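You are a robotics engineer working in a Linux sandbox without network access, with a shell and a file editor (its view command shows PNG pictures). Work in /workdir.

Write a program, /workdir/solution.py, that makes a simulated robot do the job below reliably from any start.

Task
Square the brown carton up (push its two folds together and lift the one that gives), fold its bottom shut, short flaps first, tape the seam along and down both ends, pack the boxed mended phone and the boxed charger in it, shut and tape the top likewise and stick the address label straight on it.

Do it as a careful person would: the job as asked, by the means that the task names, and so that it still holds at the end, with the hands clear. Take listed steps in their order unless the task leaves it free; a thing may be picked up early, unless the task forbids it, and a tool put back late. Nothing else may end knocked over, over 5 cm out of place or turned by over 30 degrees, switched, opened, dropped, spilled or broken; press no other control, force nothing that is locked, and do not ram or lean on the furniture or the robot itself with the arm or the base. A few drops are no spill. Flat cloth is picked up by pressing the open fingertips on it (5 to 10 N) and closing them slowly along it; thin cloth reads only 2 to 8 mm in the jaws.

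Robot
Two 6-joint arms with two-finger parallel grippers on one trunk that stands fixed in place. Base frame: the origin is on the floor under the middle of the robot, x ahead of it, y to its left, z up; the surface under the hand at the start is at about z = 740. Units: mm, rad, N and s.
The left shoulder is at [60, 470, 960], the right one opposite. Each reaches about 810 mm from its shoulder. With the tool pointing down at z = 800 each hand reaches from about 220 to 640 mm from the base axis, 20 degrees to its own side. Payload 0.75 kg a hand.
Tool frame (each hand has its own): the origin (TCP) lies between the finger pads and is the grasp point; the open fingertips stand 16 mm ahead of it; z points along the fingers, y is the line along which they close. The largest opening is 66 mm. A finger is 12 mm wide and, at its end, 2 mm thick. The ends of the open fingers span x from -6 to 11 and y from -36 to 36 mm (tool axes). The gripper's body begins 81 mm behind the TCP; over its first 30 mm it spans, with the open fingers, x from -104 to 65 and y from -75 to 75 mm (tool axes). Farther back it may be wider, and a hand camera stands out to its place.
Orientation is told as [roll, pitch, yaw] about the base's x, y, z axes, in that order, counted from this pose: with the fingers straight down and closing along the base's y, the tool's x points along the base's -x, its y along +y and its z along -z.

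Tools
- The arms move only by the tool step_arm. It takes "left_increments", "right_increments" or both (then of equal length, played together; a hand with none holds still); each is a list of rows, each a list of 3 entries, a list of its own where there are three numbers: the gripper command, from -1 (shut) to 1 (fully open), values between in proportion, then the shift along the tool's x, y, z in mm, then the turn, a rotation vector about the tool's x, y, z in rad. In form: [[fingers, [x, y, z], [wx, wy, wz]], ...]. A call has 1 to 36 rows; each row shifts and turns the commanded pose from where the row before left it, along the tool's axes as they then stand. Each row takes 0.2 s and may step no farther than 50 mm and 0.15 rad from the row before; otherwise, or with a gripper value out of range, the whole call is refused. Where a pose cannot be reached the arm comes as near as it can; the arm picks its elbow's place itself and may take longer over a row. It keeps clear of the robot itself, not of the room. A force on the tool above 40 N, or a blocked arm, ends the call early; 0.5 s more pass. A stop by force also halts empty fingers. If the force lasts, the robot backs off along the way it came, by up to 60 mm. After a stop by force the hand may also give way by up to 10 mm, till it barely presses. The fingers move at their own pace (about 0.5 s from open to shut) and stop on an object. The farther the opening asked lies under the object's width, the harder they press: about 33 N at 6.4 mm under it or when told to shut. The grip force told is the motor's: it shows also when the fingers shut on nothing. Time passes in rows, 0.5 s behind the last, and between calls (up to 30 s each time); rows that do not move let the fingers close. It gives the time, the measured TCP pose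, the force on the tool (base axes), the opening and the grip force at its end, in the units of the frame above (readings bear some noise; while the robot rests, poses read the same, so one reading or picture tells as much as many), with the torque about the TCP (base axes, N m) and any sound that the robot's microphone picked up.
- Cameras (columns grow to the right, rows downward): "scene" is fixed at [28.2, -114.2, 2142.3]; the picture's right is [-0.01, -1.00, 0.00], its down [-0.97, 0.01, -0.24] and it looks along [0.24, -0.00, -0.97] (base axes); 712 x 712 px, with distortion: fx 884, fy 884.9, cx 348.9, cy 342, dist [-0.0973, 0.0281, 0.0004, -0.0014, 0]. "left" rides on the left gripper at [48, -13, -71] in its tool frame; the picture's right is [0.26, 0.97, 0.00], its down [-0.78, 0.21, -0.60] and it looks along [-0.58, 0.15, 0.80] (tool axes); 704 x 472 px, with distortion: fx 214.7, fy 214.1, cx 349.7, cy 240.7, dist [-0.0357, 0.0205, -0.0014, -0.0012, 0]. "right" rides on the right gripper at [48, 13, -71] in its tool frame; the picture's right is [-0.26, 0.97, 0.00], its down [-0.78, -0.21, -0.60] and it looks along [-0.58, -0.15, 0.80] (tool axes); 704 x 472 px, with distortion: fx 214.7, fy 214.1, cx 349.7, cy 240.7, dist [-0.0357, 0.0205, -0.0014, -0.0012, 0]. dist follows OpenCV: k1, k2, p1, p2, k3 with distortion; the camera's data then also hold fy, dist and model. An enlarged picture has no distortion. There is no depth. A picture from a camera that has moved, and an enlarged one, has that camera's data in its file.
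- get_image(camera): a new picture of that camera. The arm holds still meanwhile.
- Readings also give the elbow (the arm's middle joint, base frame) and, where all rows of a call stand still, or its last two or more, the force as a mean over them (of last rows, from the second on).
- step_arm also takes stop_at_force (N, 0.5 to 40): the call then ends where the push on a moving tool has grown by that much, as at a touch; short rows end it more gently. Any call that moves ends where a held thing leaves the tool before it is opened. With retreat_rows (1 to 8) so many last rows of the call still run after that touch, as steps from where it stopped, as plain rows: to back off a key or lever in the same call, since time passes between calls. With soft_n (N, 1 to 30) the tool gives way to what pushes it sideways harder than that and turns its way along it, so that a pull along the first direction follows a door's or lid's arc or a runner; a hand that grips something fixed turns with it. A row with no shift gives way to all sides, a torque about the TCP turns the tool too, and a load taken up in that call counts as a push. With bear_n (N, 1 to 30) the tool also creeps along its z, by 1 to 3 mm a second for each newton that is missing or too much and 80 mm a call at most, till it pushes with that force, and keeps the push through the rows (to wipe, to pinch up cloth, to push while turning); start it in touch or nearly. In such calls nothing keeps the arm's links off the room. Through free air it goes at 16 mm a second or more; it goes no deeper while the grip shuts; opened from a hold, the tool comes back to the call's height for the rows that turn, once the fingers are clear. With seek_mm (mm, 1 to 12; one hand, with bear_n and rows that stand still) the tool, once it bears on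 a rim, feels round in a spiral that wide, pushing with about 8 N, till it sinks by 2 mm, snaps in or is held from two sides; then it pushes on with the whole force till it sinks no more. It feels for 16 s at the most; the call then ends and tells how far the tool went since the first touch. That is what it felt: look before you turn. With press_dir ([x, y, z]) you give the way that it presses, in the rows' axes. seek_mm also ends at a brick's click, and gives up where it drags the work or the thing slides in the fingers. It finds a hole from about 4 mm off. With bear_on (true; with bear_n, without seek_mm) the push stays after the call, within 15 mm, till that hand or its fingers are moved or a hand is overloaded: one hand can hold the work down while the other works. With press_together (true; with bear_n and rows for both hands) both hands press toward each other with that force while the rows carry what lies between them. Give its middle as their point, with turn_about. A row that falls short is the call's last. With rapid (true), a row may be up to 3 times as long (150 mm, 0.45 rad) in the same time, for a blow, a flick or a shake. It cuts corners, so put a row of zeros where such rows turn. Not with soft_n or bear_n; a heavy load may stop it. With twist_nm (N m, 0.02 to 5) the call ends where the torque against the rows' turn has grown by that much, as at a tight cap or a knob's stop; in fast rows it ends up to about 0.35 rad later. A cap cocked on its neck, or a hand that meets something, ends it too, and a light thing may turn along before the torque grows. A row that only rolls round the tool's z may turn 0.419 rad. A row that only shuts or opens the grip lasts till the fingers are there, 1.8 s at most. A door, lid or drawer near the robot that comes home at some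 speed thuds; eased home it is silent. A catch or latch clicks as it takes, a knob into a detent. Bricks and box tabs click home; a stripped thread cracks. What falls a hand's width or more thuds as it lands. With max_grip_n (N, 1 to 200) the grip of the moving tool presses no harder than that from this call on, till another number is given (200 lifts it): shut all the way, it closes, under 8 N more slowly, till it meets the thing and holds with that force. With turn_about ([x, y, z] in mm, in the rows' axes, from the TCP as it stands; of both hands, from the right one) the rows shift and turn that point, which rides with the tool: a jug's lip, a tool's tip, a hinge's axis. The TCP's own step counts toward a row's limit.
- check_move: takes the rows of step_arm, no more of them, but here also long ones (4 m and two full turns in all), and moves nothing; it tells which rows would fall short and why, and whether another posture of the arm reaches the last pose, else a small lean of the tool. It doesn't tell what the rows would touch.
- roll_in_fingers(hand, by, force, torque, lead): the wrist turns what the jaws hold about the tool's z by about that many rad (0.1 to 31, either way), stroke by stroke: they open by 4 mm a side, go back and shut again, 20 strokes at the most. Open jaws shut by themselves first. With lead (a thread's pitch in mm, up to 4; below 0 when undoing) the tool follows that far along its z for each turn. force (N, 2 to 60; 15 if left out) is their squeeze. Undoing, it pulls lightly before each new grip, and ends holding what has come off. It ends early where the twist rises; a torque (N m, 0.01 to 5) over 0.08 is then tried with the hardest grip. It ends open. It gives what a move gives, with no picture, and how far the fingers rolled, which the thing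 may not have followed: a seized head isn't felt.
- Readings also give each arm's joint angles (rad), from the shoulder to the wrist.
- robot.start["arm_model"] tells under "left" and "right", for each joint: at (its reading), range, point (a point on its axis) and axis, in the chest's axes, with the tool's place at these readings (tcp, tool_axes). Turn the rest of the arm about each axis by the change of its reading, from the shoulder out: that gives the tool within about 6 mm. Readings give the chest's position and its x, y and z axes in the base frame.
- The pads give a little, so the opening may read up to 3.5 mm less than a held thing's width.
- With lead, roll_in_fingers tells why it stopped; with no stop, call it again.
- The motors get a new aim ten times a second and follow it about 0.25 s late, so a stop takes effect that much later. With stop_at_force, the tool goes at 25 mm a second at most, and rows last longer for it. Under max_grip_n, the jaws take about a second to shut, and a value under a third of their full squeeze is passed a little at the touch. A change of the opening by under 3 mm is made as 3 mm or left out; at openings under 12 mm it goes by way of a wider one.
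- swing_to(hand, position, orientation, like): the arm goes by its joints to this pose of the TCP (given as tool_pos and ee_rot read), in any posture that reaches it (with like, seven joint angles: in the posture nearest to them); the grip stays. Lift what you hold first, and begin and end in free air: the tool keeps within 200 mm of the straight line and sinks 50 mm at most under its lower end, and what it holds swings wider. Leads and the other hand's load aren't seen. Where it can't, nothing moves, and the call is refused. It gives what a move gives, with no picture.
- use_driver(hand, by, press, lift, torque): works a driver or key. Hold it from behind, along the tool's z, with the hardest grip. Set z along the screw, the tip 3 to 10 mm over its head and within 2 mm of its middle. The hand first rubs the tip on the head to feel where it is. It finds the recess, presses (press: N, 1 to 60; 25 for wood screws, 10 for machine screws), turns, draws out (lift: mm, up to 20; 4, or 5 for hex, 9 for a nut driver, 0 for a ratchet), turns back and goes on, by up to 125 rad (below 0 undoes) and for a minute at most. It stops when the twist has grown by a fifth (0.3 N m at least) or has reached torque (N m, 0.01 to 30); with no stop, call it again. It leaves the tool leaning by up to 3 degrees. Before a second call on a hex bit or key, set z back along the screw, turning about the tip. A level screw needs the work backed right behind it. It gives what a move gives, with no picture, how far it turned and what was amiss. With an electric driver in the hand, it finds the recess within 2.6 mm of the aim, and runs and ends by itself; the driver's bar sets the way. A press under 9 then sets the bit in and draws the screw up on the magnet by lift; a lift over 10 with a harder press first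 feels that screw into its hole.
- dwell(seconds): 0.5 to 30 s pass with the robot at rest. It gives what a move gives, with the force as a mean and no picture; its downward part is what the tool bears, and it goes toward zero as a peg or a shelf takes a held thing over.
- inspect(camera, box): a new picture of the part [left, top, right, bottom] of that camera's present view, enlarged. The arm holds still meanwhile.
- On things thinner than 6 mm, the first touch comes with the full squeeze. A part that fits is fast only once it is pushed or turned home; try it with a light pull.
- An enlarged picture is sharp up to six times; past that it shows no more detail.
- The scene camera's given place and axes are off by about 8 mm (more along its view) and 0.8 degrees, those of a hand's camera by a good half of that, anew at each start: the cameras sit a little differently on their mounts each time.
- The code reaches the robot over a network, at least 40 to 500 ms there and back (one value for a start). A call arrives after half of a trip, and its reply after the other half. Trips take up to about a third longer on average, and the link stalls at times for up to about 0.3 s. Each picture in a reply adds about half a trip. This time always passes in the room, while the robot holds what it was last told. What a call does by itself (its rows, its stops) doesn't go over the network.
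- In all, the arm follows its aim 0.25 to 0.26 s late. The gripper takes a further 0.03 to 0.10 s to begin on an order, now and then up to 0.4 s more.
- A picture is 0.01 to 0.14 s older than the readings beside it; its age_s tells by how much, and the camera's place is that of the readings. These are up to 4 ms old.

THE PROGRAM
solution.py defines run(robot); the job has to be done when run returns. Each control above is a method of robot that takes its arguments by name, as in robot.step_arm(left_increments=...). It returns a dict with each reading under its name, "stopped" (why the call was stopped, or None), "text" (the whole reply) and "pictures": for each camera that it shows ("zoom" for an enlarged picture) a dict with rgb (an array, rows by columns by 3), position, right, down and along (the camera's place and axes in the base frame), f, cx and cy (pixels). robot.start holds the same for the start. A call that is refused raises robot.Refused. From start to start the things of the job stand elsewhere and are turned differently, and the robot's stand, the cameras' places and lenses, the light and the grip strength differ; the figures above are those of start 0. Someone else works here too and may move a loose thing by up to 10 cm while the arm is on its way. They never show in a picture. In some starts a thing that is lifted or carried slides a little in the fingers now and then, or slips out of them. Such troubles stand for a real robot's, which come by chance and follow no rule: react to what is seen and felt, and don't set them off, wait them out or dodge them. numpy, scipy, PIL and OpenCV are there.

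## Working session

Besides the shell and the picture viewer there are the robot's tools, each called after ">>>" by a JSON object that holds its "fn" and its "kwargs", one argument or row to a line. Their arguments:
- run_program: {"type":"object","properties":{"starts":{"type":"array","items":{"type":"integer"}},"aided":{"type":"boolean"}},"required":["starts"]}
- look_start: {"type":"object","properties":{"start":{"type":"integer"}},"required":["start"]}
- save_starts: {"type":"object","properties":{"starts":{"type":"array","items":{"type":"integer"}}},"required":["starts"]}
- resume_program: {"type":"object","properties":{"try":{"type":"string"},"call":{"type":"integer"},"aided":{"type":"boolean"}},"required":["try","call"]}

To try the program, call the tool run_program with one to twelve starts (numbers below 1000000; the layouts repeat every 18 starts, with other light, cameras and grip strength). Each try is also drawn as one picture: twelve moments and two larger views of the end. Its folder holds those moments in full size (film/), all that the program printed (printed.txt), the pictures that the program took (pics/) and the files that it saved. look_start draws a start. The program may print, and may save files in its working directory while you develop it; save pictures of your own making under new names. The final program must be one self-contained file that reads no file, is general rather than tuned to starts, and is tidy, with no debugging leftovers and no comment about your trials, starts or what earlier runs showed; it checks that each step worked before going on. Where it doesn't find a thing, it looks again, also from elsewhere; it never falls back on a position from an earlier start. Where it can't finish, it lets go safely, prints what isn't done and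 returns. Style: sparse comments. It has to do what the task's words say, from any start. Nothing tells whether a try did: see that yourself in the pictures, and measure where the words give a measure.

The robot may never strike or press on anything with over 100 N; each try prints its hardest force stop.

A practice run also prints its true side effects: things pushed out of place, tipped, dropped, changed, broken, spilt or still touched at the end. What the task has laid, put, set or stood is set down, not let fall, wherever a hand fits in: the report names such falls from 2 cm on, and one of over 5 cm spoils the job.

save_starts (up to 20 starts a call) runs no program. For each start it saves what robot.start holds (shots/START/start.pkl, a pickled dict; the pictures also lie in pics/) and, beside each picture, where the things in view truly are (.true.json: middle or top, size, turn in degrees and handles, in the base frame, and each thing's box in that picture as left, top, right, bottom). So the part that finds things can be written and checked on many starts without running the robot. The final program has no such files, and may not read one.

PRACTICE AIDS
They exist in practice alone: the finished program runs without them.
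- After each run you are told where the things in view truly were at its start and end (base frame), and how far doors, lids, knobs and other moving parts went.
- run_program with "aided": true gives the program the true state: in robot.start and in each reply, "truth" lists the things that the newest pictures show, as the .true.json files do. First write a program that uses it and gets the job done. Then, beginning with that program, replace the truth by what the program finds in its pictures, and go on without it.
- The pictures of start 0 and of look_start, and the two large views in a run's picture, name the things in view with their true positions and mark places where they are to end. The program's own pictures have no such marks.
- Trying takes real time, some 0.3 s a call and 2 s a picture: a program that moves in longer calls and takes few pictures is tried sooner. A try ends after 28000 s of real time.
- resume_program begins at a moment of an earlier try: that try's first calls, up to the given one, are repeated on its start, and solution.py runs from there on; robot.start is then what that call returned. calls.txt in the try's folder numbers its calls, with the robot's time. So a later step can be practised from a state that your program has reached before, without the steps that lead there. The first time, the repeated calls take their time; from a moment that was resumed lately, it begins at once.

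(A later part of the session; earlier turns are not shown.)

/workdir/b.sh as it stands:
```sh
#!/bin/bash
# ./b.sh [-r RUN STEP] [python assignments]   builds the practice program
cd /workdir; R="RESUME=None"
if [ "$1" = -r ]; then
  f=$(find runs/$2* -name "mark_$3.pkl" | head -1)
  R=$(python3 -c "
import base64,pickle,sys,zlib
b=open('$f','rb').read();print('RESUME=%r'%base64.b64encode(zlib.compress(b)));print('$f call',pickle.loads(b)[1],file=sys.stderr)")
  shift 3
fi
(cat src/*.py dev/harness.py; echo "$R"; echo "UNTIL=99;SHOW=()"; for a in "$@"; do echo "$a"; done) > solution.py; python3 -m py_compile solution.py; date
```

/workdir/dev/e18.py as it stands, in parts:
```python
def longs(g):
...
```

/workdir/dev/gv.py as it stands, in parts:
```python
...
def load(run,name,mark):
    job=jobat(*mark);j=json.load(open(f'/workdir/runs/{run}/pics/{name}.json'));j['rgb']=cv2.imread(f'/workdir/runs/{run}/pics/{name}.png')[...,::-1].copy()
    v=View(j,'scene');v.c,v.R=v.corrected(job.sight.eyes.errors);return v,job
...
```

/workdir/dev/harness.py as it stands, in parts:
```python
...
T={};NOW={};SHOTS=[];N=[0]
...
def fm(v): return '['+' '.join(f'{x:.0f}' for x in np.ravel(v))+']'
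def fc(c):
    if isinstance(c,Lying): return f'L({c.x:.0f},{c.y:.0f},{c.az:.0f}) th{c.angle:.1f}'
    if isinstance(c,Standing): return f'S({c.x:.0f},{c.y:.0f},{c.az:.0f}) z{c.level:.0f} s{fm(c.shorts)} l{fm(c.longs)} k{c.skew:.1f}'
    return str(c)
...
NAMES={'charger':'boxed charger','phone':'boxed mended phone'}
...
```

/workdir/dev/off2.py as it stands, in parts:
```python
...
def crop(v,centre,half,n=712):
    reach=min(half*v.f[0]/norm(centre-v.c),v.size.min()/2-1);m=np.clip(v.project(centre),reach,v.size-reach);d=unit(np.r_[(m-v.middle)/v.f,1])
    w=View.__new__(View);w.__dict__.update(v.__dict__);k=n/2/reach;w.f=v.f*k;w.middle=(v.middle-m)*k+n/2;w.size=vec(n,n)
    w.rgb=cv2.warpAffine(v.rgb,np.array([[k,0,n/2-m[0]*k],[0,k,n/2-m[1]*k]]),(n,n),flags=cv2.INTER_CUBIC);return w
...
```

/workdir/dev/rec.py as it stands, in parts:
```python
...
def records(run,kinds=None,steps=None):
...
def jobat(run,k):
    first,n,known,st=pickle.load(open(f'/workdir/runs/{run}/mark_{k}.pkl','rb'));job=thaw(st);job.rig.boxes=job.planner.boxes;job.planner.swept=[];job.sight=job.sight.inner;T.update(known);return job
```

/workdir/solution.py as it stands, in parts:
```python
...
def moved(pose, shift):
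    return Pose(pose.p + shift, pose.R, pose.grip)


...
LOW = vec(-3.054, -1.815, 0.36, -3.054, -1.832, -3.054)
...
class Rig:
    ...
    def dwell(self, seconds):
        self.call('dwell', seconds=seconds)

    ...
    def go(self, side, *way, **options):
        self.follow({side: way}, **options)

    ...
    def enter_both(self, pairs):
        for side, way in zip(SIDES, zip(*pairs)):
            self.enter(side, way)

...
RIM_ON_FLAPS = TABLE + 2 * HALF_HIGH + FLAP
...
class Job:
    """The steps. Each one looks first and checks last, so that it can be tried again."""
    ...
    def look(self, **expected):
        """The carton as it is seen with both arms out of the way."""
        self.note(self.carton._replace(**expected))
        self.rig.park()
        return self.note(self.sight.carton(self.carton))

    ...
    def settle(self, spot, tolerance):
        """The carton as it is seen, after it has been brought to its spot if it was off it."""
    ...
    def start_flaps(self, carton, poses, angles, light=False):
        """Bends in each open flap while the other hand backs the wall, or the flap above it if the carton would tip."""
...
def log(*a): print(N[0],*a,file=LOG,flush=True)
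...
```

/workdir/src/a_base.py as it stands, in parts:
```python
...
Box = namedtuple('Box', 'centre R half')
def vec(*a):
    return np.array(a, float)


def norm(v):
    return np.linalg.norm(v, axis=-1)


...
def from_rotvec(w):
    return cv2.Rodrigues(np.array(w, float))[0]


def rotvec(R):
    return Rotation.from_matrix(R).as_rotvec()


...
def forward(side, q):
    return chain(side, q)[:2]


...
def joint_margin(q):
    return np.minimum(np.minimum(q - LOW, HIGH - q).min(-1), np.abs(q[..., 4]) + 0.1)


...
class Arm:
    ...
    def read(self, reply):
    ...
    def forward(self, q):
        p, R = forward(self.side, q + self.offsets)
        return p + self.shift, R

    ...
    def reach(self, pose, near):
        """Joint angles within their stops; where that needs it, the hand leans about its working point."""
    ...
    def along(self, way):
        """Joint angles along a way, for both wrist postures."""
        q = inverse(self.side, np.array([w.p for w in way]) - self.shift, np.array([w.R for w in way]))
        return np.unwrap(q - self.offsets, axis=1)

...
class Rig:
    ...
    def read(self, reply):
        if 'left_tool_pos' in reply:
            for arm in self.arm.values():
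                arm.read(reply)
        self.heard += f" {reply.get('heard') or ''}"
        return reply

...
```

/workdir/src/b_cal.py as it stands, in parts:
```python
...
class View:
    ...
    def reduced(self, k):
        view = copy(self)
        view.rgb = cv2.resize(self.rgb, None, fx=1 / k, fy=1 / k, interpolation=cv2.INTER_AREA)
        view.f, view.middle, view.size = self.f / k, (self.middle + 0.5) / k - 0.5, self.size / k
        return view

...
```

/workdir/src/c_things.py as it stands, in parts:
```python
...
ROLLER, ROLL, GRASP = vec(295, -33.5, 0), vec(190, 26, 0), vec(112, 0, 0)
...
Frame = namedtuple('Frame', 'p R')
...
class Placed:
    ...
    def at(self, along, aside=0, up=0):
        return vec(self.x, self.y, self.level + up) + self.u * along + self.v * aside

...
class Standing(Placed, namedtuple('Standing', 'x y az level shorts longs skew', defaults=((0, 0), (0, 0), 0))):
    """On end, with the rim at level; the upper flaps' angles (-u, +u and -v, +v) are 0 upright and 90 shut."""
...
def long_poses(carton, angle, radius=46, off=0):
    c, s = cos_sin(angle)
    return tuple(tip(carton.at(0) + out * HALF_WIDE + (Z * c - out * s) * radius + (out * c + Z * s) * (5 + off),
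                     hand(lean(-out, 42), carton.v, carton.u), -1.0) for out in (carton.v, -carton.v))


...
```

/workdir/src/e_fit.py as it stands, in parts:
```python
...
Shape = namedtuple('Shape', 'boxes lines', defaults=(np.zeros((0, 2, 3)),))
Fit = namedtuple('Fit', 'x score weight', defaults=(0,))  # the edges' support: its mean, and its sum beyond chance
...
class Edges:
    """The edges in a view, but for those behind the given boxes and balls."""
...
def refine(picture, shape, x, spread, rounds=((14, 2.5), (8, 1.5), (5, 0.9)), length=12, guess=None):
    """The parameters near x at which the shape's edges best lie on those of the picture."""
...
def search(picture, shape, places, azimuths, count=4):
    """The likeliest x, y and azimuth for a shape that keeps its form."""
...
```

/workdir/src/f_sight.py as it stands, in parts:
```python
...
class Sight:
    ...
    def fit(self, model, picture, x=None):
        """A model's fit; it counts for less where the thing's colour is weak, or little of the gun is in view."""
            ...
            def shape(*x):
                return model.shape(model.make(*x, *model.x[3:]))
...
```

```bash
cd /workdir/dev; cat > /tmp/b3.py <<'E'
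exec(open('off2.py').read())
D=pickle.load(open('/tmp/hg.pkl','rb'));R_=pickle.load(open('/tmp/hg_fits.pkl','rb'));spread=vec(6, 2, 6, 1, 4, 5)
def cur(o):
    best=Fit(np.zeros(6),.2)
    for f in o: best=f if f.score>best.score+.03 else best
    return best.x
def wt(m):
    def g(o):
        best=Fit(np.zeros(6),.2,0)
        for f in o: best=f if f.weight>best.weight+m else best
        return best.x
    return g
def both(o):
    best=Fit(np.zeros(6),.2,0)
    for f in o: best=f if f.score>best.score+.03 and f.weight>best.weight else best
    return best.x
def soft(T,k=0,key=2):
    def g(o):
        w=vec(*[f[key]-k*np.sqrt(1+((f.x/spread)**2).sum()) for f in o]);w=np.exp((w-w.max())/T);return w@np.array([f.x for f in o])/w.sum()
    return g
for name,g in (('cur',cur),('w1',wt(1)),('w2',wt(2)),('w3',wt(3)),('both',both),('soft1',soft(1)),('soft2',soft(2)),('soft1,1',soft(1,1)),('soft2,1',soft(2,1)),('soft1,2',soft(1,2)),('softs',soft(.03,0,1)),('softs',soft(.03,.02,1))):
    E=[]
    for (run,step,i,a,v,held,t,got),o in zip(D,R_):
        x=g([Fit(*f) for f in o])*(spread>2);Q=from_rotvec(np.radians(x[3:]));p,R=Q@held[0]+x[:3],Q@held[1]
        E.append(p+R@ROLLER-t[0]-t[1]@ROLLER)
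    E=np.array(E);e=np.abs(E-np.median(E,0));print(name,'med',fm(np.median(E,0)),'rms',np.sqrt((e**2).mean(0)).round(1),'z>8,12,16',[(e[:,2]>k).sum() for k in (8,12,16)],'x>10',(e[:,0]>10).sum(),'max',fm(e.max(0)))
E
python3 /tmp/b3.py
```

```text
cur med [0 -1 -0] rms [3.  3.2 4.1] z>8,12,16 [np.int64(10), np.int64(6), np.int64(3)] x>10 5 max [12 10 25]
w1 med [0 -1 -1] rms [3.  3.1 3.1] z>8,12,16 [np.int64(2), np.int64(0), np.int64(0)] x>10 7 max [13 10 8]
w2 med [0 -1 -1] rms [3.  3.2 3.1] z>8,12,16 [np.int64(2), np.int64(0), np.int64(0)] x>10 6 max [13 10 8]
w3 med [0 -1 -1] rms [3.  3.2 3.2] z>8,12,16 [np.int64(3), np.int64(0), np.int64(0)] x>10 5 max [13 10 11]
both med [0 -1 -0] rms [3.  3.2 3.5] z>8,12,16 [np.int64(7), np.int64(3), np.int64(0)] x>10 5 max [12 10 16]
soft1 med [0 -0 -1] rms [3.  3.1 3. ] z>8,12,16 [np.int64(1), np.int64(0), np.int64(0)] x>10 6 max [12 10 8]
soft2 med [-0 -0 -1] rms [3.  3.1 3.1] z>8,12,16 [np.int64(1), np.int64(0), np.int64(0)] x>10 5 max [12 10 8]
soft1,1 med [0 -1 -1] rms [2.9 3.1 3. ] z>8,12,16 [np.int64(1), np.int64(0), np.int64(0)] x>10 5 max [12 10 8]
soft2,1 med [-0 -1 -0] rms [2.9 3.1 3.1] z>8,12,16 [np.int64(0), np.int64(0), np.int64(0)] x>10 5 max [12 10 8]
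soft1,2 med [0 -1 -0] rms [2.9 3.1 3.1] z>8,12,16 [np.int64(0), np.int64(0), np.int64(0)] x>10 5 max [12 10 8]
softs med [-0 -1 -0] rms [3.  3.2 3.9] z>8,12,16 [np.int64(14), np.int64(6), np.int64(2)] x>10 5 max [12 10 17]
softs med [-0 -1 -0] rms [3.  3.2 3.7] z>8,12,16 [np.int64(12), np.int64(4), np.int64(0)] x>10 5 max [12 10 15]
```

```bash
cd /workdir/dev; cat > /tmp/b4.py <<'E'
exec(open('off2.py').read())
res=[]
for d in sorted(glob.glob('/workdir/runs/09[158]_*')):
    run=os.path.basename(d)
    try: rs=records(run,['held_item'])
    except Exception as e: print(run,e);continue
    for r in rs:
        a=r['arm']['left'];held,half=r['args'];name='phone' if half[0]>60 else 'charger'
        if NAMES[name] not in r['truth']: continue
        v=r['views'][0];t=r['truth'][NAMES[name]]
        coarse, fine = Edges(v.reduced(4)), Edges(v.reduced(2));spread=(6, 2, 6, 4, 5, 2)
        def make(*x):
            R = from_rotvec(np.radians(x[3:]));return Frame(R @ held.p + x[:3], R @ held.R)
        def seen(*x):
            p, R = make(*x);return Shape([Box(a.p + a.R @ p, a.R @ R,half-.5)])
        b1=b2=Fit(np.zeros(6),.2,0)
        for dx, dz, pitch in product((0, -12, 12), (0, 12), (0, -10, 10)):
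            start = vec(dx, 0, dz, 0, pitch, 0)
            x = refine(coarse, seen, start, spread, rounds=((10, 1.5), (5, 0.8)), length=10).x
            f = refine(fine, seen, x, spread, rounds=((6, 1.2), (4, 0.8)), length=7, guess=start)
            b1=f if f.score>b1.score+.03 else b1;b2=f if f.weight>b2.weight+2 else b2
        e=[]
        for b in (b1,b2):
            p,R=make(*b.x*(vec(*spread)>2));e.append([*a.R.T@(a.p+a.R@p-t['centre']),np.degrees(np.arcsin((a.R@R)[2,0])),b.weight])
        res.append(e)
        if norm(vec(*e[0])-e[1])>3: print(run,r['step'],name,fm(e[0]),fm(e[1]),t['tilt'])
E=np.array(res);print(len(E),np.median(E,0).round(1),E.std(0).round(1),E[:,:,4].min(0))
E
time python3 /tmp/b4.py
```

```text
091_start8 13 phone [-0 -2 1 -11 17] [-4 -3 3 -12 16] 12
091_start8 13 phone [-2 -2 2 -12 17] [-5 -2 4 -12 18] 12
144 [[ 0.7 -0.3  1.1 -0.  22.4]
 [ 0.7 -0.3  1.1 -0.  22.1]] [[3.  2.2 1.8 2.  4.4]
 [3.1 2.2 1.8 2.1 4.4]] [16.8 16.4]
real	0m46.773s
user	0m46.108s
sys	0m0.145s
```

```bash
cd /workdir && python3 - <<'E'
import sys;sys.path.insert(0,'dev');from sub import sub
sub("        best = Fit(np.zeros(6), 0.2)\n","        best = Fit(np.zeros(6), 0)\n")
sub("            best = fit if fit.score > best.score + 0.03 else best\n","            best = fit if fit.weight > best.weight + 2 else best\n")
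E
sed -n '/^149 SEE/,/^185 /p' runs/098_start20/log.txt | cut -c1-150 | tail -22; echo == 30;  grep -B7 -A5 "FAILED the phone" runs/098_start30/log.txt | cut -c1-150; echo == 31;  grep -B14 -A5 "FAILED" runs/098_start31/log.txt | cut -c1-150; echo == 33; grep -B19 -A3 "FAILED a long" runs/098_start33/log.txt | cut -c1-150
```

```text
161 step 17 t302 r[223 -561 1141] e[1 -1 1] F[0 0 -3] Ty-0.12 g0.0  
163 SEE carton L(329,-18,-90) th1.8 sc0.80 err[-1 -1 -1] true th2.0 0.6s
164 step 19 t309 l[328 110 822] e[1 1 -2] F[-3 4 2] Ty0.11 g0.0  
166 step 1 t311 r[222 -560 1140] e[-1 1 -1] F[-0 -0 2] Ty0.00 g65.9  
167 step 14 t314 r[332 -265 832] e[2 -2 -1] F[2 0 2] Ty0.06 g65.9  
169 SEE confirm carton[81] 0.1s
170 step 8 t318 l[328 111 762] e[-0 1 -0] F[-2 2 2] Ty0.10 g0.0 r[327 -82 781] e[-3 -4 -3] F[-3 -4 3] Ty0.07 g65.9  
171 step 5 t319 l[329 110 754] e[1 -0 5] F[-10 11 18] Ty0.05 g0.0 r[329 -78 775] e[0 -0 5] F[-2 -6 18] Ty0.08 g66.0  
172 step 1 t320 l[328 111 773] e[-0 1 -1] F[3 -2 -4] Ty-0.11 g0.0 r[330 -77 794] e[0 1 -1] F[-0 -1 -4] Ty-0.06 g65.9  
173 step 7 t322 l[327 112 773] e[-1 2 -1] F[1 -1 -3] Ty-0.09 g0.0 r[331 -262 793] e[0 1 -0] F[4 3 -3] Ty0.09 g65.9  
174 step 6 t324 l[329 105 754] e[1 1 -0] F[-3 6 6] Ty0.14 g0.0 r[330 -255 772] e[-1 -1 -0] F[-4 -4 1] Ty-0.10 g65.9  
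175 step 5 t326 l[331 100 754] e[3 10 -0] F[-10 25 18] Ty-0.04 g0.0 r[331 -249 770] e[-0 -15 -3] F[-7 -23 11] Ty-0.13 g66.1  
176 step 31 t333 l[330 106 752] e[3 3 0] F[2 1 5] Ty-0.08 g0.0 r[333 -104 917] e[4 -1 5] F[-3 -8 5] Ty0.02 g65.9  
177 step 13 t336 r[333 -96 920] e[3 -1 9] F[-3 -8 7] Ty0.08 g65.4  
178 step 9 t339 l[327 243 920] e[0 -1 -2] F[4 -2 -2] Ty-0.09 g0.0  
179 step 6 t341 r[332 -62 917] e[3 2 10] F[-2 -7 7] Ty0.01 g65.6  
180 step 16 t345 r[331 -36 912] e[2 2 10] F[-3 -8 6] Ty-0.03 g12.8  
181 step 12 t348 r[331 -43 912] e[3 4 10] F[4 6 6] Ty0.09 g12.7  
182 step 19 t352 r[330 28 876] e[1 2 6] F[-3 -7 3] Ty0.00 g12.8  
183 dwel 0 t378 l[325 245 922] e[-2 1 1] F[1 -1 -1] Ty0.00 g0.0 r[330 30 874] e[1 4 4] F[-0 0 2] Ty0.05 g12.7  
184 step 16 t382 r[330 -45 913] e[1 2 4] F[5 7 1] Ty0.01 g13.0  
185 step 9 t384 r[330 -77 930] e[1 1 0] F[4 5 -1] Ty-0.06 g13.0  
== 30
50 DONE L(426,-228,-98) th2.5
50 ==== STEP 1 make room
51 SEE item phone [347 74 765] sc0.68 err[-2 -1 0 -1] 0.0s
52 step 24 t96 l[348 79 861] e[1 -1 1] F[-4 6 0] Ty0.09 g66.0  
54 SEE confirm phone[52] 0.0s
55 step 6 t100 l[349 81 796] e[2 1 7] F[1 -1 20] Ty0.85 g66.0  
56 step 1 t101 l[347 81 790] e[-1 0 -0] F[1 -2 4] Ty0.09 g0.0  
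56 FAILED the phone was not gripped pick:1897<fetch:1884<clear_away:1938<step:2556
57 step 8 t103 l[347 80 870] e[-0 -1 1] F[1 -1 -2] Ty-0.04 g0.0  
58 step 24 t109 l[228 562 1140] e[1 -1 1] F[3 2 3] Ty-0.09 g0.0  
62 SEE item phone [320 2 765] sc0.73 err[-2 -1 0 -0] 1.6s
63 step 1 t114 l[227 563 1138] e[-0 -0 -1] F[-0 0 0] Ty-0.14 g65.5  
64 step 28 t120 l[322 9 860] e[1 1 0] F[-5 9 -1] Ty-0.04 g65.5  
== 31
83 SEE confirm charger[37 68] 0.1s
84 step 6 t145 l[354 259 769] e[-1 1 -1] F[2 -1 4] Ty0.09 g65.5  
85 step 1 t147 l[353 259 768] e[-2 2 -2] F[1 -0 7] Ty-0.23 g48.4  
86 step 3 t148 l[354 257 798] e[-1 -1 -2] F[-0 0 -4] Ty-0.12 g48.4  
87 step 2 t149 l[322 229 842] e[-0 2 -1] F[0 0 -5] Ty-0.13 g48.4  
88 step 12 t152 l[353 423 922] e[-0 -1 1] F[4 -1 -1] Ty0.03 g48.4  
89 step 4 t154 l[412 359 817] e[0 -1 2] F[-6 3 7] Ty0.29 g48.4  
91 SEE held_item [-1 -0 -2] [1 1 -0] sc0.79 0.3s
92 step 7 t157 l[419 357 784] e[8 -3 17] F[-8 3 31] Ty0.30 g48.6  
93 step 1 t158 l[410 361 766] e[-2 0 -1] F[2 0 2] Ty0.11 g66.0  
94 step 3 t160 l[412 359 838] e[1 -2 1] F[-1 -0 -3] Ty-0.16 g66.0  
95 step 13 t163 l[215 571 1140] e[-2 -1 1] F[1 -1 -3] Ty-0.12 g66.0  
100 step 10 t169 l[383 368 1008] e[-0 1 -1] F[-4 0 -2] Ty0.12 g66.0  
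103 SEE item charger [423 360 755] sc0.40 err[3 4 -25 0] 3.3s
103 FAILED the charger is not where it was put clear_away:1941<step:2556
104 step 8 t174 l[383 367 1088] e[1 0 -1] F[-5 0 -3] Ty-0.18 g66.0  
105 step 9 t177 l[217 572 1139] e[0 1 1] F[2 1 2] Ty0.10 g66.0  
109 SEE item phone [307 352 765] sc0.60 err[-11 1 0 0] 2.2s
110 step 12 t184 l[312 352 861] e[-2 0 1] F[0 0 3] Ty0.16 g66.0  
112 SEE confirm phone[52] 0.0s
== 33
211 ==== STEP 6 fold the long bottom flaps
212 SEE carton S(407,-176,-3) z916 s[97 96] l[0 -1] k2.6 sc0.75 err[-2 -3 0] true k2.6 0.8s
213 step 26 t538 l[413 -42 984] e[-1 -3 1] F[-6 6 -1] Ty0.05 g0.0  
215 step 1 t541 r[223 -565 1138] e[-1 1 -1] F[-1 0 0] Ty-0.04 g0.0  
216 step 12 t544 r[398 -311 978] e[-1 0 -5] F[-3 -0 0] Ty0.12 g0.0  
218 SEE confirm carton[74] 0.1s
219 step 4 t548 l[413 -70 973] e[1 1 -1] F[-7 8 -2] Ty-0.06 g0.0 r[402 -272 949] e[0 2 0] F[-5 -0 0] Ty0.11 g0.0  
220 step 13 t551 l[421 -117 967] e[12 8 8] F[-6 15 2] Ty0.01 g0.0 r[404 -266 947] e[2 -2 -0] F[-4 -7 2] Ty0.10 g0.0  
221 step 6 t553 l[415 -46 974] e[2 -1 -0] F[8 -8 0] Ty0.05 g0.0 r[399 -308 953] e[-1 0 -0] F[5 1 -1] Ty-0.08 g0.0  
222 step 4 t555 l[412 -87 950] e[1 -2 -1] F[-7 9 -1] Ty-0.06 g0.0 r[402 -279 974] e[1 1 -0] F[-4 -2 0] Ty0.10 g0.0  
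223 step 13 t558 l[418 -92 946] e[8 2 -0] F[-4 12 3] Ty-0.04 g0.0 r[411 -232 962] e[7 -6 3] F[-1 -7 6] Ty0.19 g0.0  
224 step 6 t560 l[415 -55 967] e[2 -1 -1] F[8 -8 1] Ty0.06 g0.0 r[400 -306 972] e[0 0 -2] F[6 1 -1] Ty-0.09 g0.0  
225 step 2 t562 l[412 -78 976] e[0 1 -1] F[-7 9 -2] Ty-0.07 g0.0 r[403 -272 977] e[1 1 0] F[-4 -2 0] Ty0.12 g0.0  
226 step 20 t567 l[416 -134 948] e[8 2 23] F[-2 8 2] Ty-0.03 g0.0 r[409 -216 931] e[5 -1 6] F[0 -6 11] Ty0.19 g0.0  
227 dwel 0 t588 l[415 -135 951] e[7 1 26] F[1 4 2] Ty0.01 g0.0 r[409 -215 931] e[5 0 6] F[-1 -5 13] Ty0.09 g0.0  
228 step 11 t591 l[412 -97 1027] e[1 -1 -2] F[-6 6 -2] Ty-0.02 g0.0 r[403 -255 1028] e[1 -0 -1] F[1 2 -3] Ty-0.13 g0.0  
229 step 30 t598 l[227 569 1144] e[2 -3 3] F[2 -0 3] Ty-0.12 g0.0  
231 step 12 t602 r[225 -568 1141] e[1 -3 2] F[3 -1 3] Ty-0.09 g0.0  
233 SEE carton S(401,-180,-4) z916 s[94 95] l[54 36] k2.4 sc0.72 err[-1 -2 -1] true k2.3 0.8s
233 FAILED a long flap did not fold fold_longs:2164<<lambda>:1795<step:2556
234 SEE carton S(401,-180,-4) z916 s[91 96] l[54 36] k2.4 sc0.72 err[-1 -2 -1] true k2.3 0.8s
235 step 29 t613 l[408 -85 999] e[1 1 -3] F[-7 8 -3] Ty0.00 g0.0  
237 step 11 t617 r[399 -278 1004] e[4 -4 2] F[-3 -1 1] Ty0.12 g0.0  
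```

```bash
cd /workdir/dev; sed -n '/^237 step/,/STEP 7/p' ../runs/098_start33/log.txt | cut -c1-150; sed -n '/^112 SEE/,/STEP 2/p' ../runs/098_start31/log.txt | cut -c1-130 | grep -v " step "; grep "SEE" ../runs/098_start31/log.txt | head -9 | cut -c1-330; cat > /tmp/v.py <<'E'
exec(open('off2.py').read())
ims=[]
rs=records('098_start31',['item'],[1])
r=[r for r in rs if r['args'][0]=='charger'][1]
print([(v.camera,round(v.f[0])) for v in r['views']]);
for v in r['views'][-2:]: ims.append(cv2.resize(v.rgb,(int(v.rgb.shape[1]*560/v.rgb.shape[0]),560)))
job=jobat('098_start31',1);print(job.places)
r=records('098_start33',['carton'],[6])[1];v=r['views'][-1];ims.append(crop(v,r['result'].at(0),170,560).rgb)
cv2.imwrite('../pics/m.png',np.hstack(ims)[...,::-1])
E
python3 /tmp/v.py
```

```text
237 step 11 t617 r[399 -278 1004] e[4 -4 2] F[-3 -1 1] Ty0.12 g0.0  
239 SEE confirm carton[73] 0.1s
240 step 1 t620 l[408 -85 975] e[0 -1 -2] F[9 -11 2] Ty0.05 g0.0 r[396 -279 980] e[2 -1 2] F[1 -0 2] Ty0.07 g0.0  
241 step 20 t625 l[406 -144 942] e[2 -4 17] F[1 0 8] Ty0.13 g0.0 r[401 -219 931] e[2 1 6] F[0 -4 10] Ty0.18 g0.0  
242 dwel 0 t646 l[406 -144 938] e[2 -3 13] F[1 1 7] Ty0.05 g0.0 r[401 -218 931] e[2 2 6] F[1 -2 12] Ty0.08 g0.0  
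243 step 11 t649 l[405 -98 1063] e[-0 2 34] F[-2 3 0] Ty-0.04 g0.0 r[398 -260 1029] e[2 0 -0] F[1 2 -4] Ty-0.11 g0.0  
244 step 30 t656 l[226 571 1143] e[1 -1 1] F[2 2 2] Ty-0.13 g0.0  
246 step 11 t660 r[225 -563 1136] e[0 2 -3] F[2 -1 3] Ty-0.13 g0.0  
248 SEE carton S(403,-190,-4) z916 s[80 93] l[53 47] k2.6 sc0.69 err[-2 -2 -0] true k2.6 0.8s
248 DONE S(403,-190,-4) z916 s[80 93] l[53 47] k2.6
248 ==== STEP 7 tape the bottom
112 SEE confirm phone[52] 0.0s
118 SEE held_item [-10 -1 -1] [2 -0 -0] sc0.75 0.3s
124 SEE item phone [268 332 765] sc0.77 err[-4 0 0 0] 0.0s
127 SEE item charger [406 357 755] sc0.74 err[-4 1 0 0] 1.4s
127 DONE L(356,-23,-78) th2.3
127 ==== STEP 2 square the carton up
50 SEE survey L(356,-23,-78) th2.3 charger [350 252 755] sc0.78 err[-4 0 0 0] phone [226 230 765] sc0.78 err[-4 0 0 0] [340 -371 769] 10 n1 t0 sc0.71 true[344 -371 769] 10 tilt0 [483 274 815] -22 sc0.84 err[-3 0 0 -0] front 185.0 26.6s
51 SEE item phone [226 230 765] sc0.77 err[-4 0 0 0] 0.0s
55 SEE confirm phone[60] 0.0s
61 SEE item phone [271 226 765] sc0.69 err[-4 1 0 -0] 1.8s
65 SEE confirm phone[40] 0.0s
72 SEE held_item [-2 -1 -3] [1 -0 -0] sc0.74 0.3s
78 SEE item phone [269 332 765] sc0.76 err[-4 1 0 0] 0.0s
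79 SEE item charger [350 252 755] sc0.76 err[-4 0 0 0] 0.0s
83 SEE confirm charger[37 68] 0.1s
[('scene', 1505), ('scene', 620), ('scene', 1516), ('left', 215), ('left', 301)]
{'charger': Box(centre=array([405., 360., 755.]), R=array([[1., 0., 0.],
       [0., 1., 0.],
       [0., 0., 1.]]), half=array([42.5, 25. , 15. ])), 'phone': Box(centre=array([270., 330., 765.]), R=array([[1., 0., 0.],
       [0., 1., 0.],
       [0., 0., 1.]]), half=array([70. , 22.5, 25. ]))}
```

View /workdir/pics/m.png

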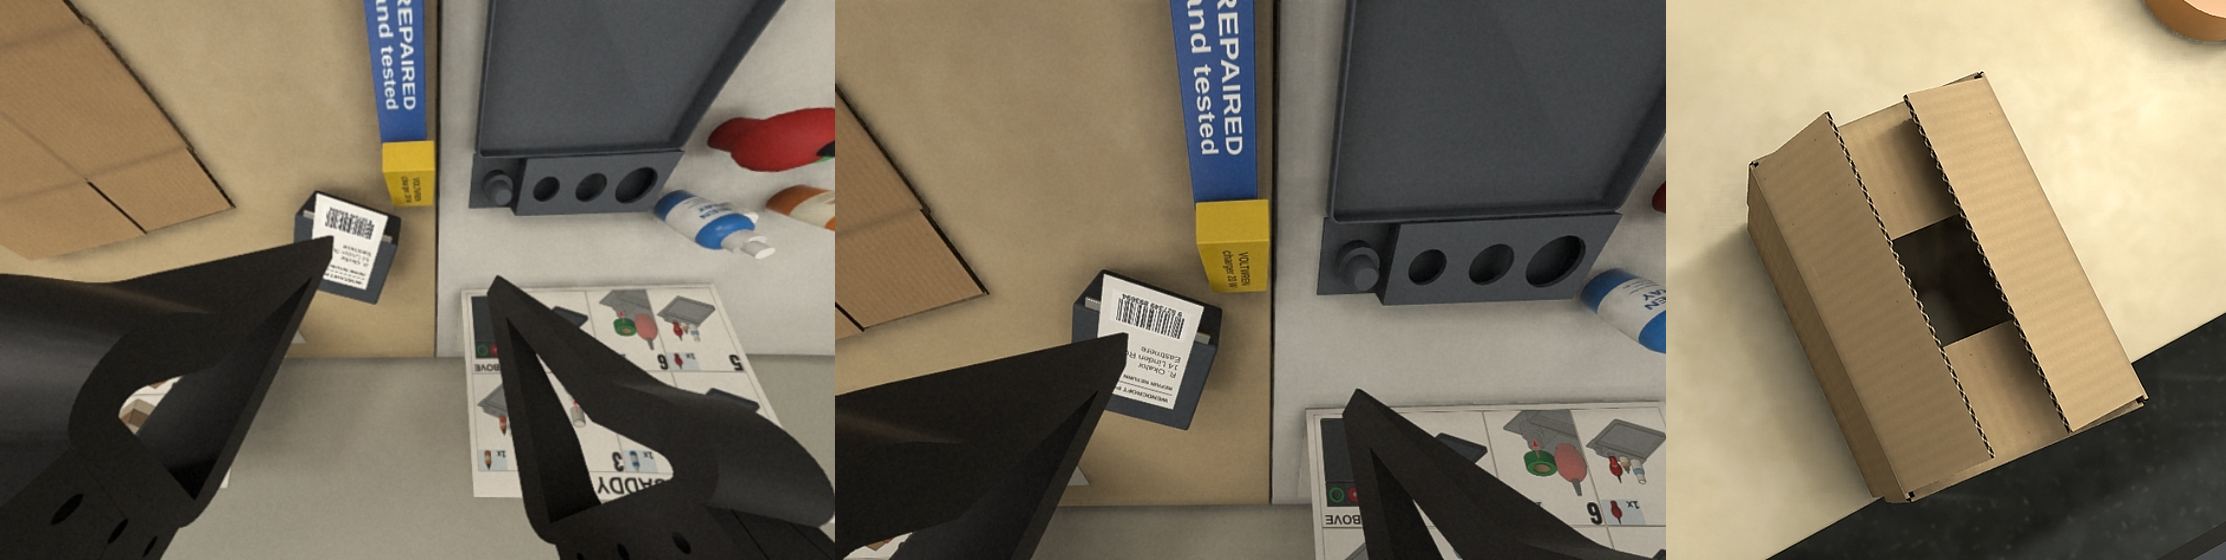

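```bash
cd /workdir/dev; cat > /tmp/v.py <<'E'
exec(open('off2.py').read())
job=jobat('098_start33',6);a=job.left;print([fc(s) for s in job.spots])
c=Standing(407,-176,-3,916,(97,96),(0,-1),2.6)
way=[long_poses(c,*k)[0] for k in ((0,55,45),(0,46,14),(0,),(20,),(55,),(20,46,15),(8,18,0),(10,46,15),(40,),(70,),(100,),(30,90,40))]
Q=max(a.along(way),key=lambda q:joint_margin(q).min())
for w,q in zip(way,Q):
    r=a.reach(w,q);p,R=a.forward(r);print(fm(w.p),q.round(2),r[2].round(2),fm(p-w.p),np.degrees(norm(rotvec(R.T@w.R))).round(1))
import pickle
st=pickle.load(open(glob.glob('/workdir/shots/*/start.pkl')[0],'rb'));print([j['range'] for j in st['arm_model']['left']['joints']] if 'joints' in st['arm_model']['left'] else st['arm_model']['left'])
E
python3 /tmp/v.py; sed -n '215,232p' ../runs/098_start33/calls.txt | cut -c1-250
```

```text
['L(395,-120,-90) th2.0', 'S(420,-90,-90) z916 s[0 0] l[0 0] k0.0', 'S(395,-170,-3) z916 s[0 0] l[0 0] k0.0', 'S(395,-170,-3) z916 s[90 90] l[90 90] k0.0', 'S(420,-120,10) z842 s[0 0] l[0 0] k0.0', 'S(390,10,-90) z842 s[0 0] l[-20 -20] k0.0', 'S(395,-160,-2) z842 s[0 0] l[0 0] k0.0']
[414 -40 983] [-0.8  0.6  1.1 -0.6  1.  -0.5] 1.06 [-0 0 0] 0.0
[412 -71 974] [-0.8  0.7  0.9 -0.6  1.  -0.6] 0.9 [0 0 0] 0.0
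[412 -85 974] [-0.8  0.8  0.8 -0.6  1.1 -0.6] 0.81 [0 0 0] 0.0
[411 -101 973] [-0.9  0.9  0.7 -0.6  1.1 -0.7] 0.67 [0 0 0] 0.0
[410 -125 958] [-0.9  1.   0.4 -0.5  1.2 -0.8] 0.41 [-0 0 0] 0.0
[412 -87 978] [-0.9  0.8  0.8 -0.6  1.1 -0.6] 0.78 [0 -0 -0] 0.0
[412 -88 946] [-0.9  0.8  0.9 -0.6  1.  -0.6] 0.86 [0 -0 -0] 0.0
[412 -79 977] [-0.8  0.8  0.8 -0.6  1.1 -0.6] 0.85 [0 0 -0] 0.0
[410 -116 966] [-0.9  0.9  0.5 -0.5  1.1 -0.7] 0.52 [0 0 0] 0.0
[409 -132 948] [-0.9  1.1  0.3 -0.5  1.2 -0.8] 0.36 [-0 0 -0] 0.3
[409 -137 925] [-0.9  1.1  0.4 -0.5  1.1 -0.8] 0.37 [0 -0 -0] 0.0
[411 -96 1028] [-0.9  0.9  0.4 -0.5  1.3 -0.8] 0.39 [0 -0 0] 0.0
{'at': [0.6929, 0.0658, 0.0, 1.54985, 0.00192, 1.53921, 0.6908], 'range': [[-3.05433, 3.05433], [-1.81514, 1.22173], [0.0, 0.0], [0.03491, 3.10669], [-3.05433, 3.05433], [-1.8326, 2.19911], [-3.05433, 3.05433]], 'point': [[60.0, 470.0, -48.0], [60.0, 470.0, 0.0], [60.0, 470.0, 0.0], [120.9, 419.4, 295.4], [274.6, 291.8, 286.5], [351.5, 228.0, 282.0], [350.3, 228.7, 177.2]], 'axis': [[0.0, 0.0, -1.0], [0.6388, 0.7694, 0.0], [0.0, 0.0, 0.0], [0.6388, 0.7694, 0.0], [-0.7686, 0.6382, 0.0449], [0.6388, 0.7694, -0.002], [0.0115, -0.007, 0.9999]], 'slides': [False, False, False, False, False, False, False], 'tcp': [349.3, 229.4, 82.2], 'tool_axes': [[-0.9999, 0.0013, 0.0107], [0.0013, 1.0, 0.007], [-0.0107, 0.007, -0.9999]]}
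215 540.7 s step_arm
216 544.0 s step_arm
217 545.2 s swing_to
218 545.5 s inspect
219 547.5 s step_arm
220 551.0 s step_arm
221 553.1 s step_arm
222 554.7 s step_arm
223 558.2 s step_arm
224 560.3 s step_arm
225 561.8 s step_arm
226 566.9 s step_arm
227 587.8 s dwell
228 590.9 s step_arm
229 597.8 s step_arm
230 599.0 s swing_to
231 602.3 s step_arm
232 603.4 s swing_to
```

```bash
cd /workdir; cat > dev/x12.py <<'E'
def fold_longs(self,spot):
    rig, carton = self.rig, self.settle(spot, 35)
    rig.enter_both([long_poses(carton, min(carton.longs), 55, 45), long_poses(carton, 0, -12), long_poses(carton, 90)])
    a=self.left
    for r in range(2):
        for k in range(9):
            p=long_poses(carton,0,100,0)[0]
            p=moved(p,-Y*(k*5-10)+Z*0)
            rig.go('left',p,step=10)
            log('   q',(a.q-a.q_aim).round(3),'aim',a.q_aim.round(2),'told-cmd',fm(a.told[0]-a.command[0]))
        rig.go('left',long_poses(carton, 0, 100, 45)[0]);log('   back q',(a.q-a.q_aim).round(3),fm(a.told[0]-a.command[0]))
        LOW[2]=.5
    LOW[2]=.5
    rig.both(long_poses(carton, min(carton.longs), 55, 45))
    self.start_flaps(carton, long_poses, carton.longs[::-1], carton.level == RIM_ON_FLAPS)
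    rig.both(long_poses(carton, 10, 46, 15))
    for angle in np.linspace(10, 100, 10):
        rig.both(long_poses(carton, angle), step=8);log('   q',(a.q-a.q_aim).round(3),'aim',a.q_aim.round(2),'told-cmd',fm(a.told[0]-a.command[0]))
    rig.dwell(20)
    rig.both(*[long_poses(carton, angle) for angle in (80, 60, 40)], long_poses(carton, 30, 90, 40), step=15)
    self.look(longs=(53,53))
Job.fold_longs=fold_longs
E
./b.sh -r 098_start33 6 'TRIES=1' 'UNTIL=7'; cat dev/x12.py >> solution.py
```

```text
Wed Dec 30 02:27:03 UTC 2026runs/098_start33/mark_6.pkl call 211
```

>>> {"fn": "resume_program", "kwargs": {
  "try": "098_start33",
  "call": 211,
  "aided": true
}}

```text
start 33: the program ran to its end; ended at 650 s after 51 calls; force stops 0; side effects: none; picture: runs/102_start33/film.png
truly, at the start (base frame, mm): brown carton middle [512.0, -139.0, 742.0], turned -91.0 degrees; boxed mended phone middle [450.0, 66.0, 765.0], turned 14.0 degrees; brown carton inside top [468.0, -138.0, 818.0], turned -91.0 degrees; boxed charger middle [419.0, 203.0, 755.0], turned 89.0 degrees; address label middle [587.0, 74.0, 815.0], turned -85.0 degrees; brown carton back bottom flap middle [421.0, -288.0, 751.0], turned to 0.0 degrees (shut 90.0, open 0.0); brown carton front bottom flap middle [424.0, -138.0, 742.0], turned to 0.0 degrees (shut 90.0, open 0.0); brown carton left bottom flap middle [428.0, -103.0, 748.0], turned to 0.0 degrees (shut 90.0, open 0.0); label feeder middle [613.0, 76.0, 777.0], turned -85.0 degrees; brown carton back wall middle [510.0, -289.0, 751.0], turned to 178.0 degrees (shut 90.0, open 0.0); brown carton left wall middle [513.0, -104.0, 748.0], turned to 2.0 degrees (shut 90.0, open 0.0); grey caddy middle [491.0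, 390.0, 764.0], turned -90.0 degrees; brown carton back top flap middle [599.0, -290.0, 751.0], turned to 0.0 degrees (shut 90.0, open 0.0); brown carton front top flap middle [601.0, -140.0, 742.0], turned to 0.0 degrees (shut 90.0, open 0.0); brown carton left top flap middle [598.0, -105.0, 748.0], turned to 0.0 degrees (shut 90.0, open 0.0); red tape gun middle [494.0, -521.0, 769.0], turned 10.0 degrees
truly, at the end (base frame, mm): brown carton middle [397.0, -250.0, 866.0], turned -3.0 degrees; boxed mended phone middle [537.0, 197.0, 765.0], turned 0.0 degrees; brown carton inside top [400.0, -173.0, 911.0], turned -3.0 degrees; boxed charger middle [358.0, 215.0, 755.0], turned 151.0 degrees; address label middle [587.0, 74.0, 815.0], turned -85.0 degrees; brown carton front bottom flap middle [398.0, -219.0, 940.0], turned to 53.3 degrees (shut 90.0, open 0.0); orange press pad middle [415.0, -704.0, 767.0], turned -90.0 degrees
truly, parts that move: brown carton back bottom flap turns from 90 (shut) to 0 (open) degrees: 0 at the start, 0 to 82.7 on the way, 48.3 at the end; brown carton front bottom flap turns from 90 (shut) to 0 (open) degrees: 0 at the start, -1 to 90.4 on the way, 53.3 at the end; brown carton left bottom flap turns from 90 (shut) to 0 (open) degrees: 0 at the start, 0 to 155.1 on the way, 94.2 at the end; brown carton back wall turns from 90 (shut) to 0 (open) degrees: 178 at the start, 45 to 178 on the way, 92.4 at the end; brown carton left wall turns from 90 (shut) to 0 (open) degrees: 2 at the start, 2 to 135 on the way, 87.6 at the end; brown carton back top flap turns from 90 (shut) to 0 (open) degrees: 0 at the start, -0.1 to 6.7 on the way, 1.1 at the end; brown carton front top flap turns from 90 (shut) to 0 (open) degrees: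 0 at the start, 0 to 3.5 on the way, 1 at the end; brown carton left top flap turns from 90 (shut) to 0 (open) degrees: 0 at the start, 0 to 0 on the way, -0 at the end
calls 262 cpu 3
```

```bash
cd /workdir; python3 - <<'E'
import glob,re
L=open(glob.glob('runs/102*/log.txt')[0]).read().split('\n')
for i,l in enumerate(L):
    if '   q' in l or 'back q' in l: print(re.search(r'l\[.*?F\[.*?\]',L[i-1]).group(0),re.sub(r'\s+',' ',l))
    elif 'SEE' in l or 'FAIL' in l: print(l[:120])
E
```

```text
212 SEE carton S(407,-175,-3) z916 s[97 96] l[-0 -0] k2.6 sc0.75 err[-2 -3 -0] true k2.6 0.8s
l[411 -75 1028] e[-1 -0 -1] F[-8 10 -4] 218 q [-0.002 -0.002 0.006 0.001 -0.005 -0.002] aim [-0.84 0.75 0.68 -0.54 1.2 -0.7 ] told-cmd [1 2 -11]
l[411 -80 1028] e[-1 -0 -0] F[-8 9 -4] 219 q [-0.002 -0.002 0.004 0.001 -0.002 -0.001] aim [-0.85 0.78 0.63 -0.53 1.22 -0.72] told-cmd [1 2 -11]
l[411 -85 1027] e[-1 -0 -1] F[-9 10 -4] 220 q [-0.002 -0.004 0.013 0.001 -0.008 0. ] aim [-0.85 0.81 0.57 -0.52 1.24 -0.74] told-cmd [1 1 -12]
l[410 -89 1028] e[-1 1 -1] F[-8 10 -4] 221 q [-0.001 -0.014 0.029 -0. -0.014 0.003] aim [-0.86 0.85 0.51 -0.52 1.26 -0.76] told-cmd [1 2 -11]
l[411 -93 1028] e[-0 1 -1] F[-8 8 -4] 222 q [ 0.001 -0.022 0.044 -0.003 -0.02 0.009] aim [-0.86 0.9 0.42 -0.51 1.3 -0.79] told-cmd [2 3 -11]
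l[411 -99 1026] e[-1 1 -2] F[3 -3 3] 223 q [-0.001 -0.005 0.014 0.002 -0.002 -0.003] aim [-0.87 0.93 0.36 -0.5 1.31 -0.81] told-cmd [1 2 -13]
l[411 -106 1030] e[0 -1 2] F[-3 5 -1] 224 q [-0.001 0.01 -0.024 0.002 0.006 -0.007] aim [-0.88 0.93 0.36 -0.5 1.29 -0.81] told-cmd [1 2 -10]
l[413 -112 1027] e[2 -2 -1] F[-3 4 -1] 225 q [-0.001 0.051 -0.094 0.007 0.035 -0.029] aim [-0.88 0.93 0.36 -0.5 1.27 -0.82] told-cmd [2 0 -14]
l[414 -118 1010] e[3 -3 -19] F[6 -4 -0] 226 q [-0.001 0.067 -0.076 0.009 0.022 -0.019] aim [-0.89 0.94 0.36 -0.49 1.24 -0.82] told-cmd [4 -1 -31]
l[415 -41 1030] e[1 -1 2] F[9 -8 2] 227 back q [ 0.001 0.003 -0.007 -0.006 -0.001 0.001] [2 -3 -29]
l[412 -75 1028] e[1 0 -1] F[-8 8 -4] 228 q [ 0.001 0.006 -0.01 0.001 0.007 -0.003] aim [-0.84 0.75 0.68 -0.54 1.2 -0.7 ] told-cmd [2 2 -11]
l[412 -80 1028] e[0 -0 -1] F[-8 10 -4] 229 q [ 0. 0.003 -0.004 0. 0.002 -0. ] aim [-0.85 0.78 0.63 -0.53 1.22 -0.72] told-cmd [2 2 -11]
l[411 -85 1027] e[-0 0 -1] F[-8 10 -4] 230 q [-0. -0.003 0.009 0.001 -0.004 0.001] aim [-0.85 0.81 0.57 -0.52 1.24 -0.74] told-cmd [1 2 -12]
l[411 -89 1027] e[-1 1 -2] F[-8 10 -4] 231 q [-0. -0.013 0.03 -0.001 -0.014 0.007] aim [-0.86 0.85 0.51 -0.52 1.26 -0.76] told-cmd [1 3 -12]
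l[412 -95 1028] e[1 -1 0] F[-7 8 -2] 232 q [-0.001 0.003 -0.005 0.003 -0.003 -0.002] aim [-0.86 0.86 0.5 -0.51 1.25 -0.77] told-cmd [1 2 -12]
l[411 -101 1029] e[0 -2 1] F[2 -1 2] 233 q [-0.003 0.008 -0.019 0.007 0. -0.007] aim [-0.87 0.86 0.5 -0.51 1.22 -0.77] told-cmd [1 1 -11]
l[413 -107 1021] e[3 -2 -7] F[4 -6 3] 234 q [-0.001 0.015 -0.006 0.006 -0.013 -0.008] aim [-0.88 0.86 0.5 -0.51 1.2 -0.78] told-cmd [3 0 -19]
l[411 -110 1028] e[1 -1 1] F[-1 -0 2] 235 q [-0.001 0.017 -0.035 0.006 0.015 -0.016] aim [-0.88 0.87 0.5 -0.51 1.18 -0.78] told-cmd [1 2 -12]
l[412 -114 1028] e[2 -0 1] F[-7 9 -3] 236 q [ 0.002 0.013 -0.027 0.002 0.01 -0.007] aim [-0.89 0.87 0.5 -0.51 1.16 -0.78] told-cmd [2 2 -12]
l[416 -39 1030] e[2 0 2] F[5 -5 1] 237 back q [ 0.005 0.003 -0.008 -0.006 0.004 0.004] [3 -2 -29]
l[411 -92 978] e[0 1 3] F[-9 9 -2] 246 q [ 0.002 -0.001 -0.009 0.001 0.013 -0.002] aim [-0.86 0.82 0.75 -0.56 1.08 -0.65] told-cmd [1 4 -8]
l[412 -99 977] e[2 1 3] F[-10 11 -2] 247 q [ 0.003 0.003 -0.018 0.004 0.016 -0.006] aim [-0.87 0.86 0.68 -0.55 1.1 -0.68] told-cmd [3 4 -8]
l[415 -105 974] e[5 3 4] F[-9 13 -1] 248 q [ 0.009 0.007 -0.026 0.006 0.019 -0.007] aim [-0.88 0.9 0.61 -0.54 1.12 -0.71] told-cmd [6 6 -7]
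l[416 -112 972] e[6 3 5] F[-8 14 -0] 249 q [ 0.01 0.01 -0.036 0.008 0.024 -0.01 ] aim [-0.89 0.94 0.53 -0.52 1.14 -0.73] told-cmd [7 6 -6]
l[418 -116 969] e[9 6 7] F[-7 14 2] 250 q [ 0.014 -0.003 -0.019 0.007 0.015 -0.006] aim [-0.9 0.97 0.5 -0.52 1.14 -0.74] told-cmd [8 9 -5]
l[418 -122 965] e[9 5 10] F[-6 15 3] 251 q [ 0.014 0.002 -0.033 0.01 0.021 -0.009] aim [-0.9 0.98 0.5 -0.52 1.11 -0.74] told-cmd [9 9 -4]
l[418 -128 957] e[10 3 9] F[6 -2 7] 252 q [ 0.014 -0.002 -0.017 -0.001 0. 0.003] aim [-0.91 1. 0.5 -0.52 1.09 -0.74] told-cmd [10 8 -5]
l[418 -129 954] e[10 4 13] F[-5 12 4] 253 q [ 0.016 -0.005 -0.026 -0. 0.013 -0.003] aim [-0.91 1.01 0.5 -0.52 1.07 -0.73] told-cmd [10 9 -1]
l[418 -133 948] e[10 3 15] F[-1 8 6] 254 q [ 0.014 -0.006 -0.027 -0.002 0.007 -0.001] aim [-0.91 1.02 0.5 -0.53 1.06 -0.73] told-cmd [10 8 1]
l[418 -135 941] e[10 1 17] F[4 0 8] 255 q [ 0.013 -0.012 -0.016 -0.009 -0.009 0.006] aim [-0.91 1.04 0.5 -0.53 1.06 -0.72] told-cmd [10 6 2]
262 SEE carton S(402,-175,-3) z916 s[78 93] l[53 48] k2.4 sc0.70 err[-2 -2 -0] true k2.4 0.8s
```

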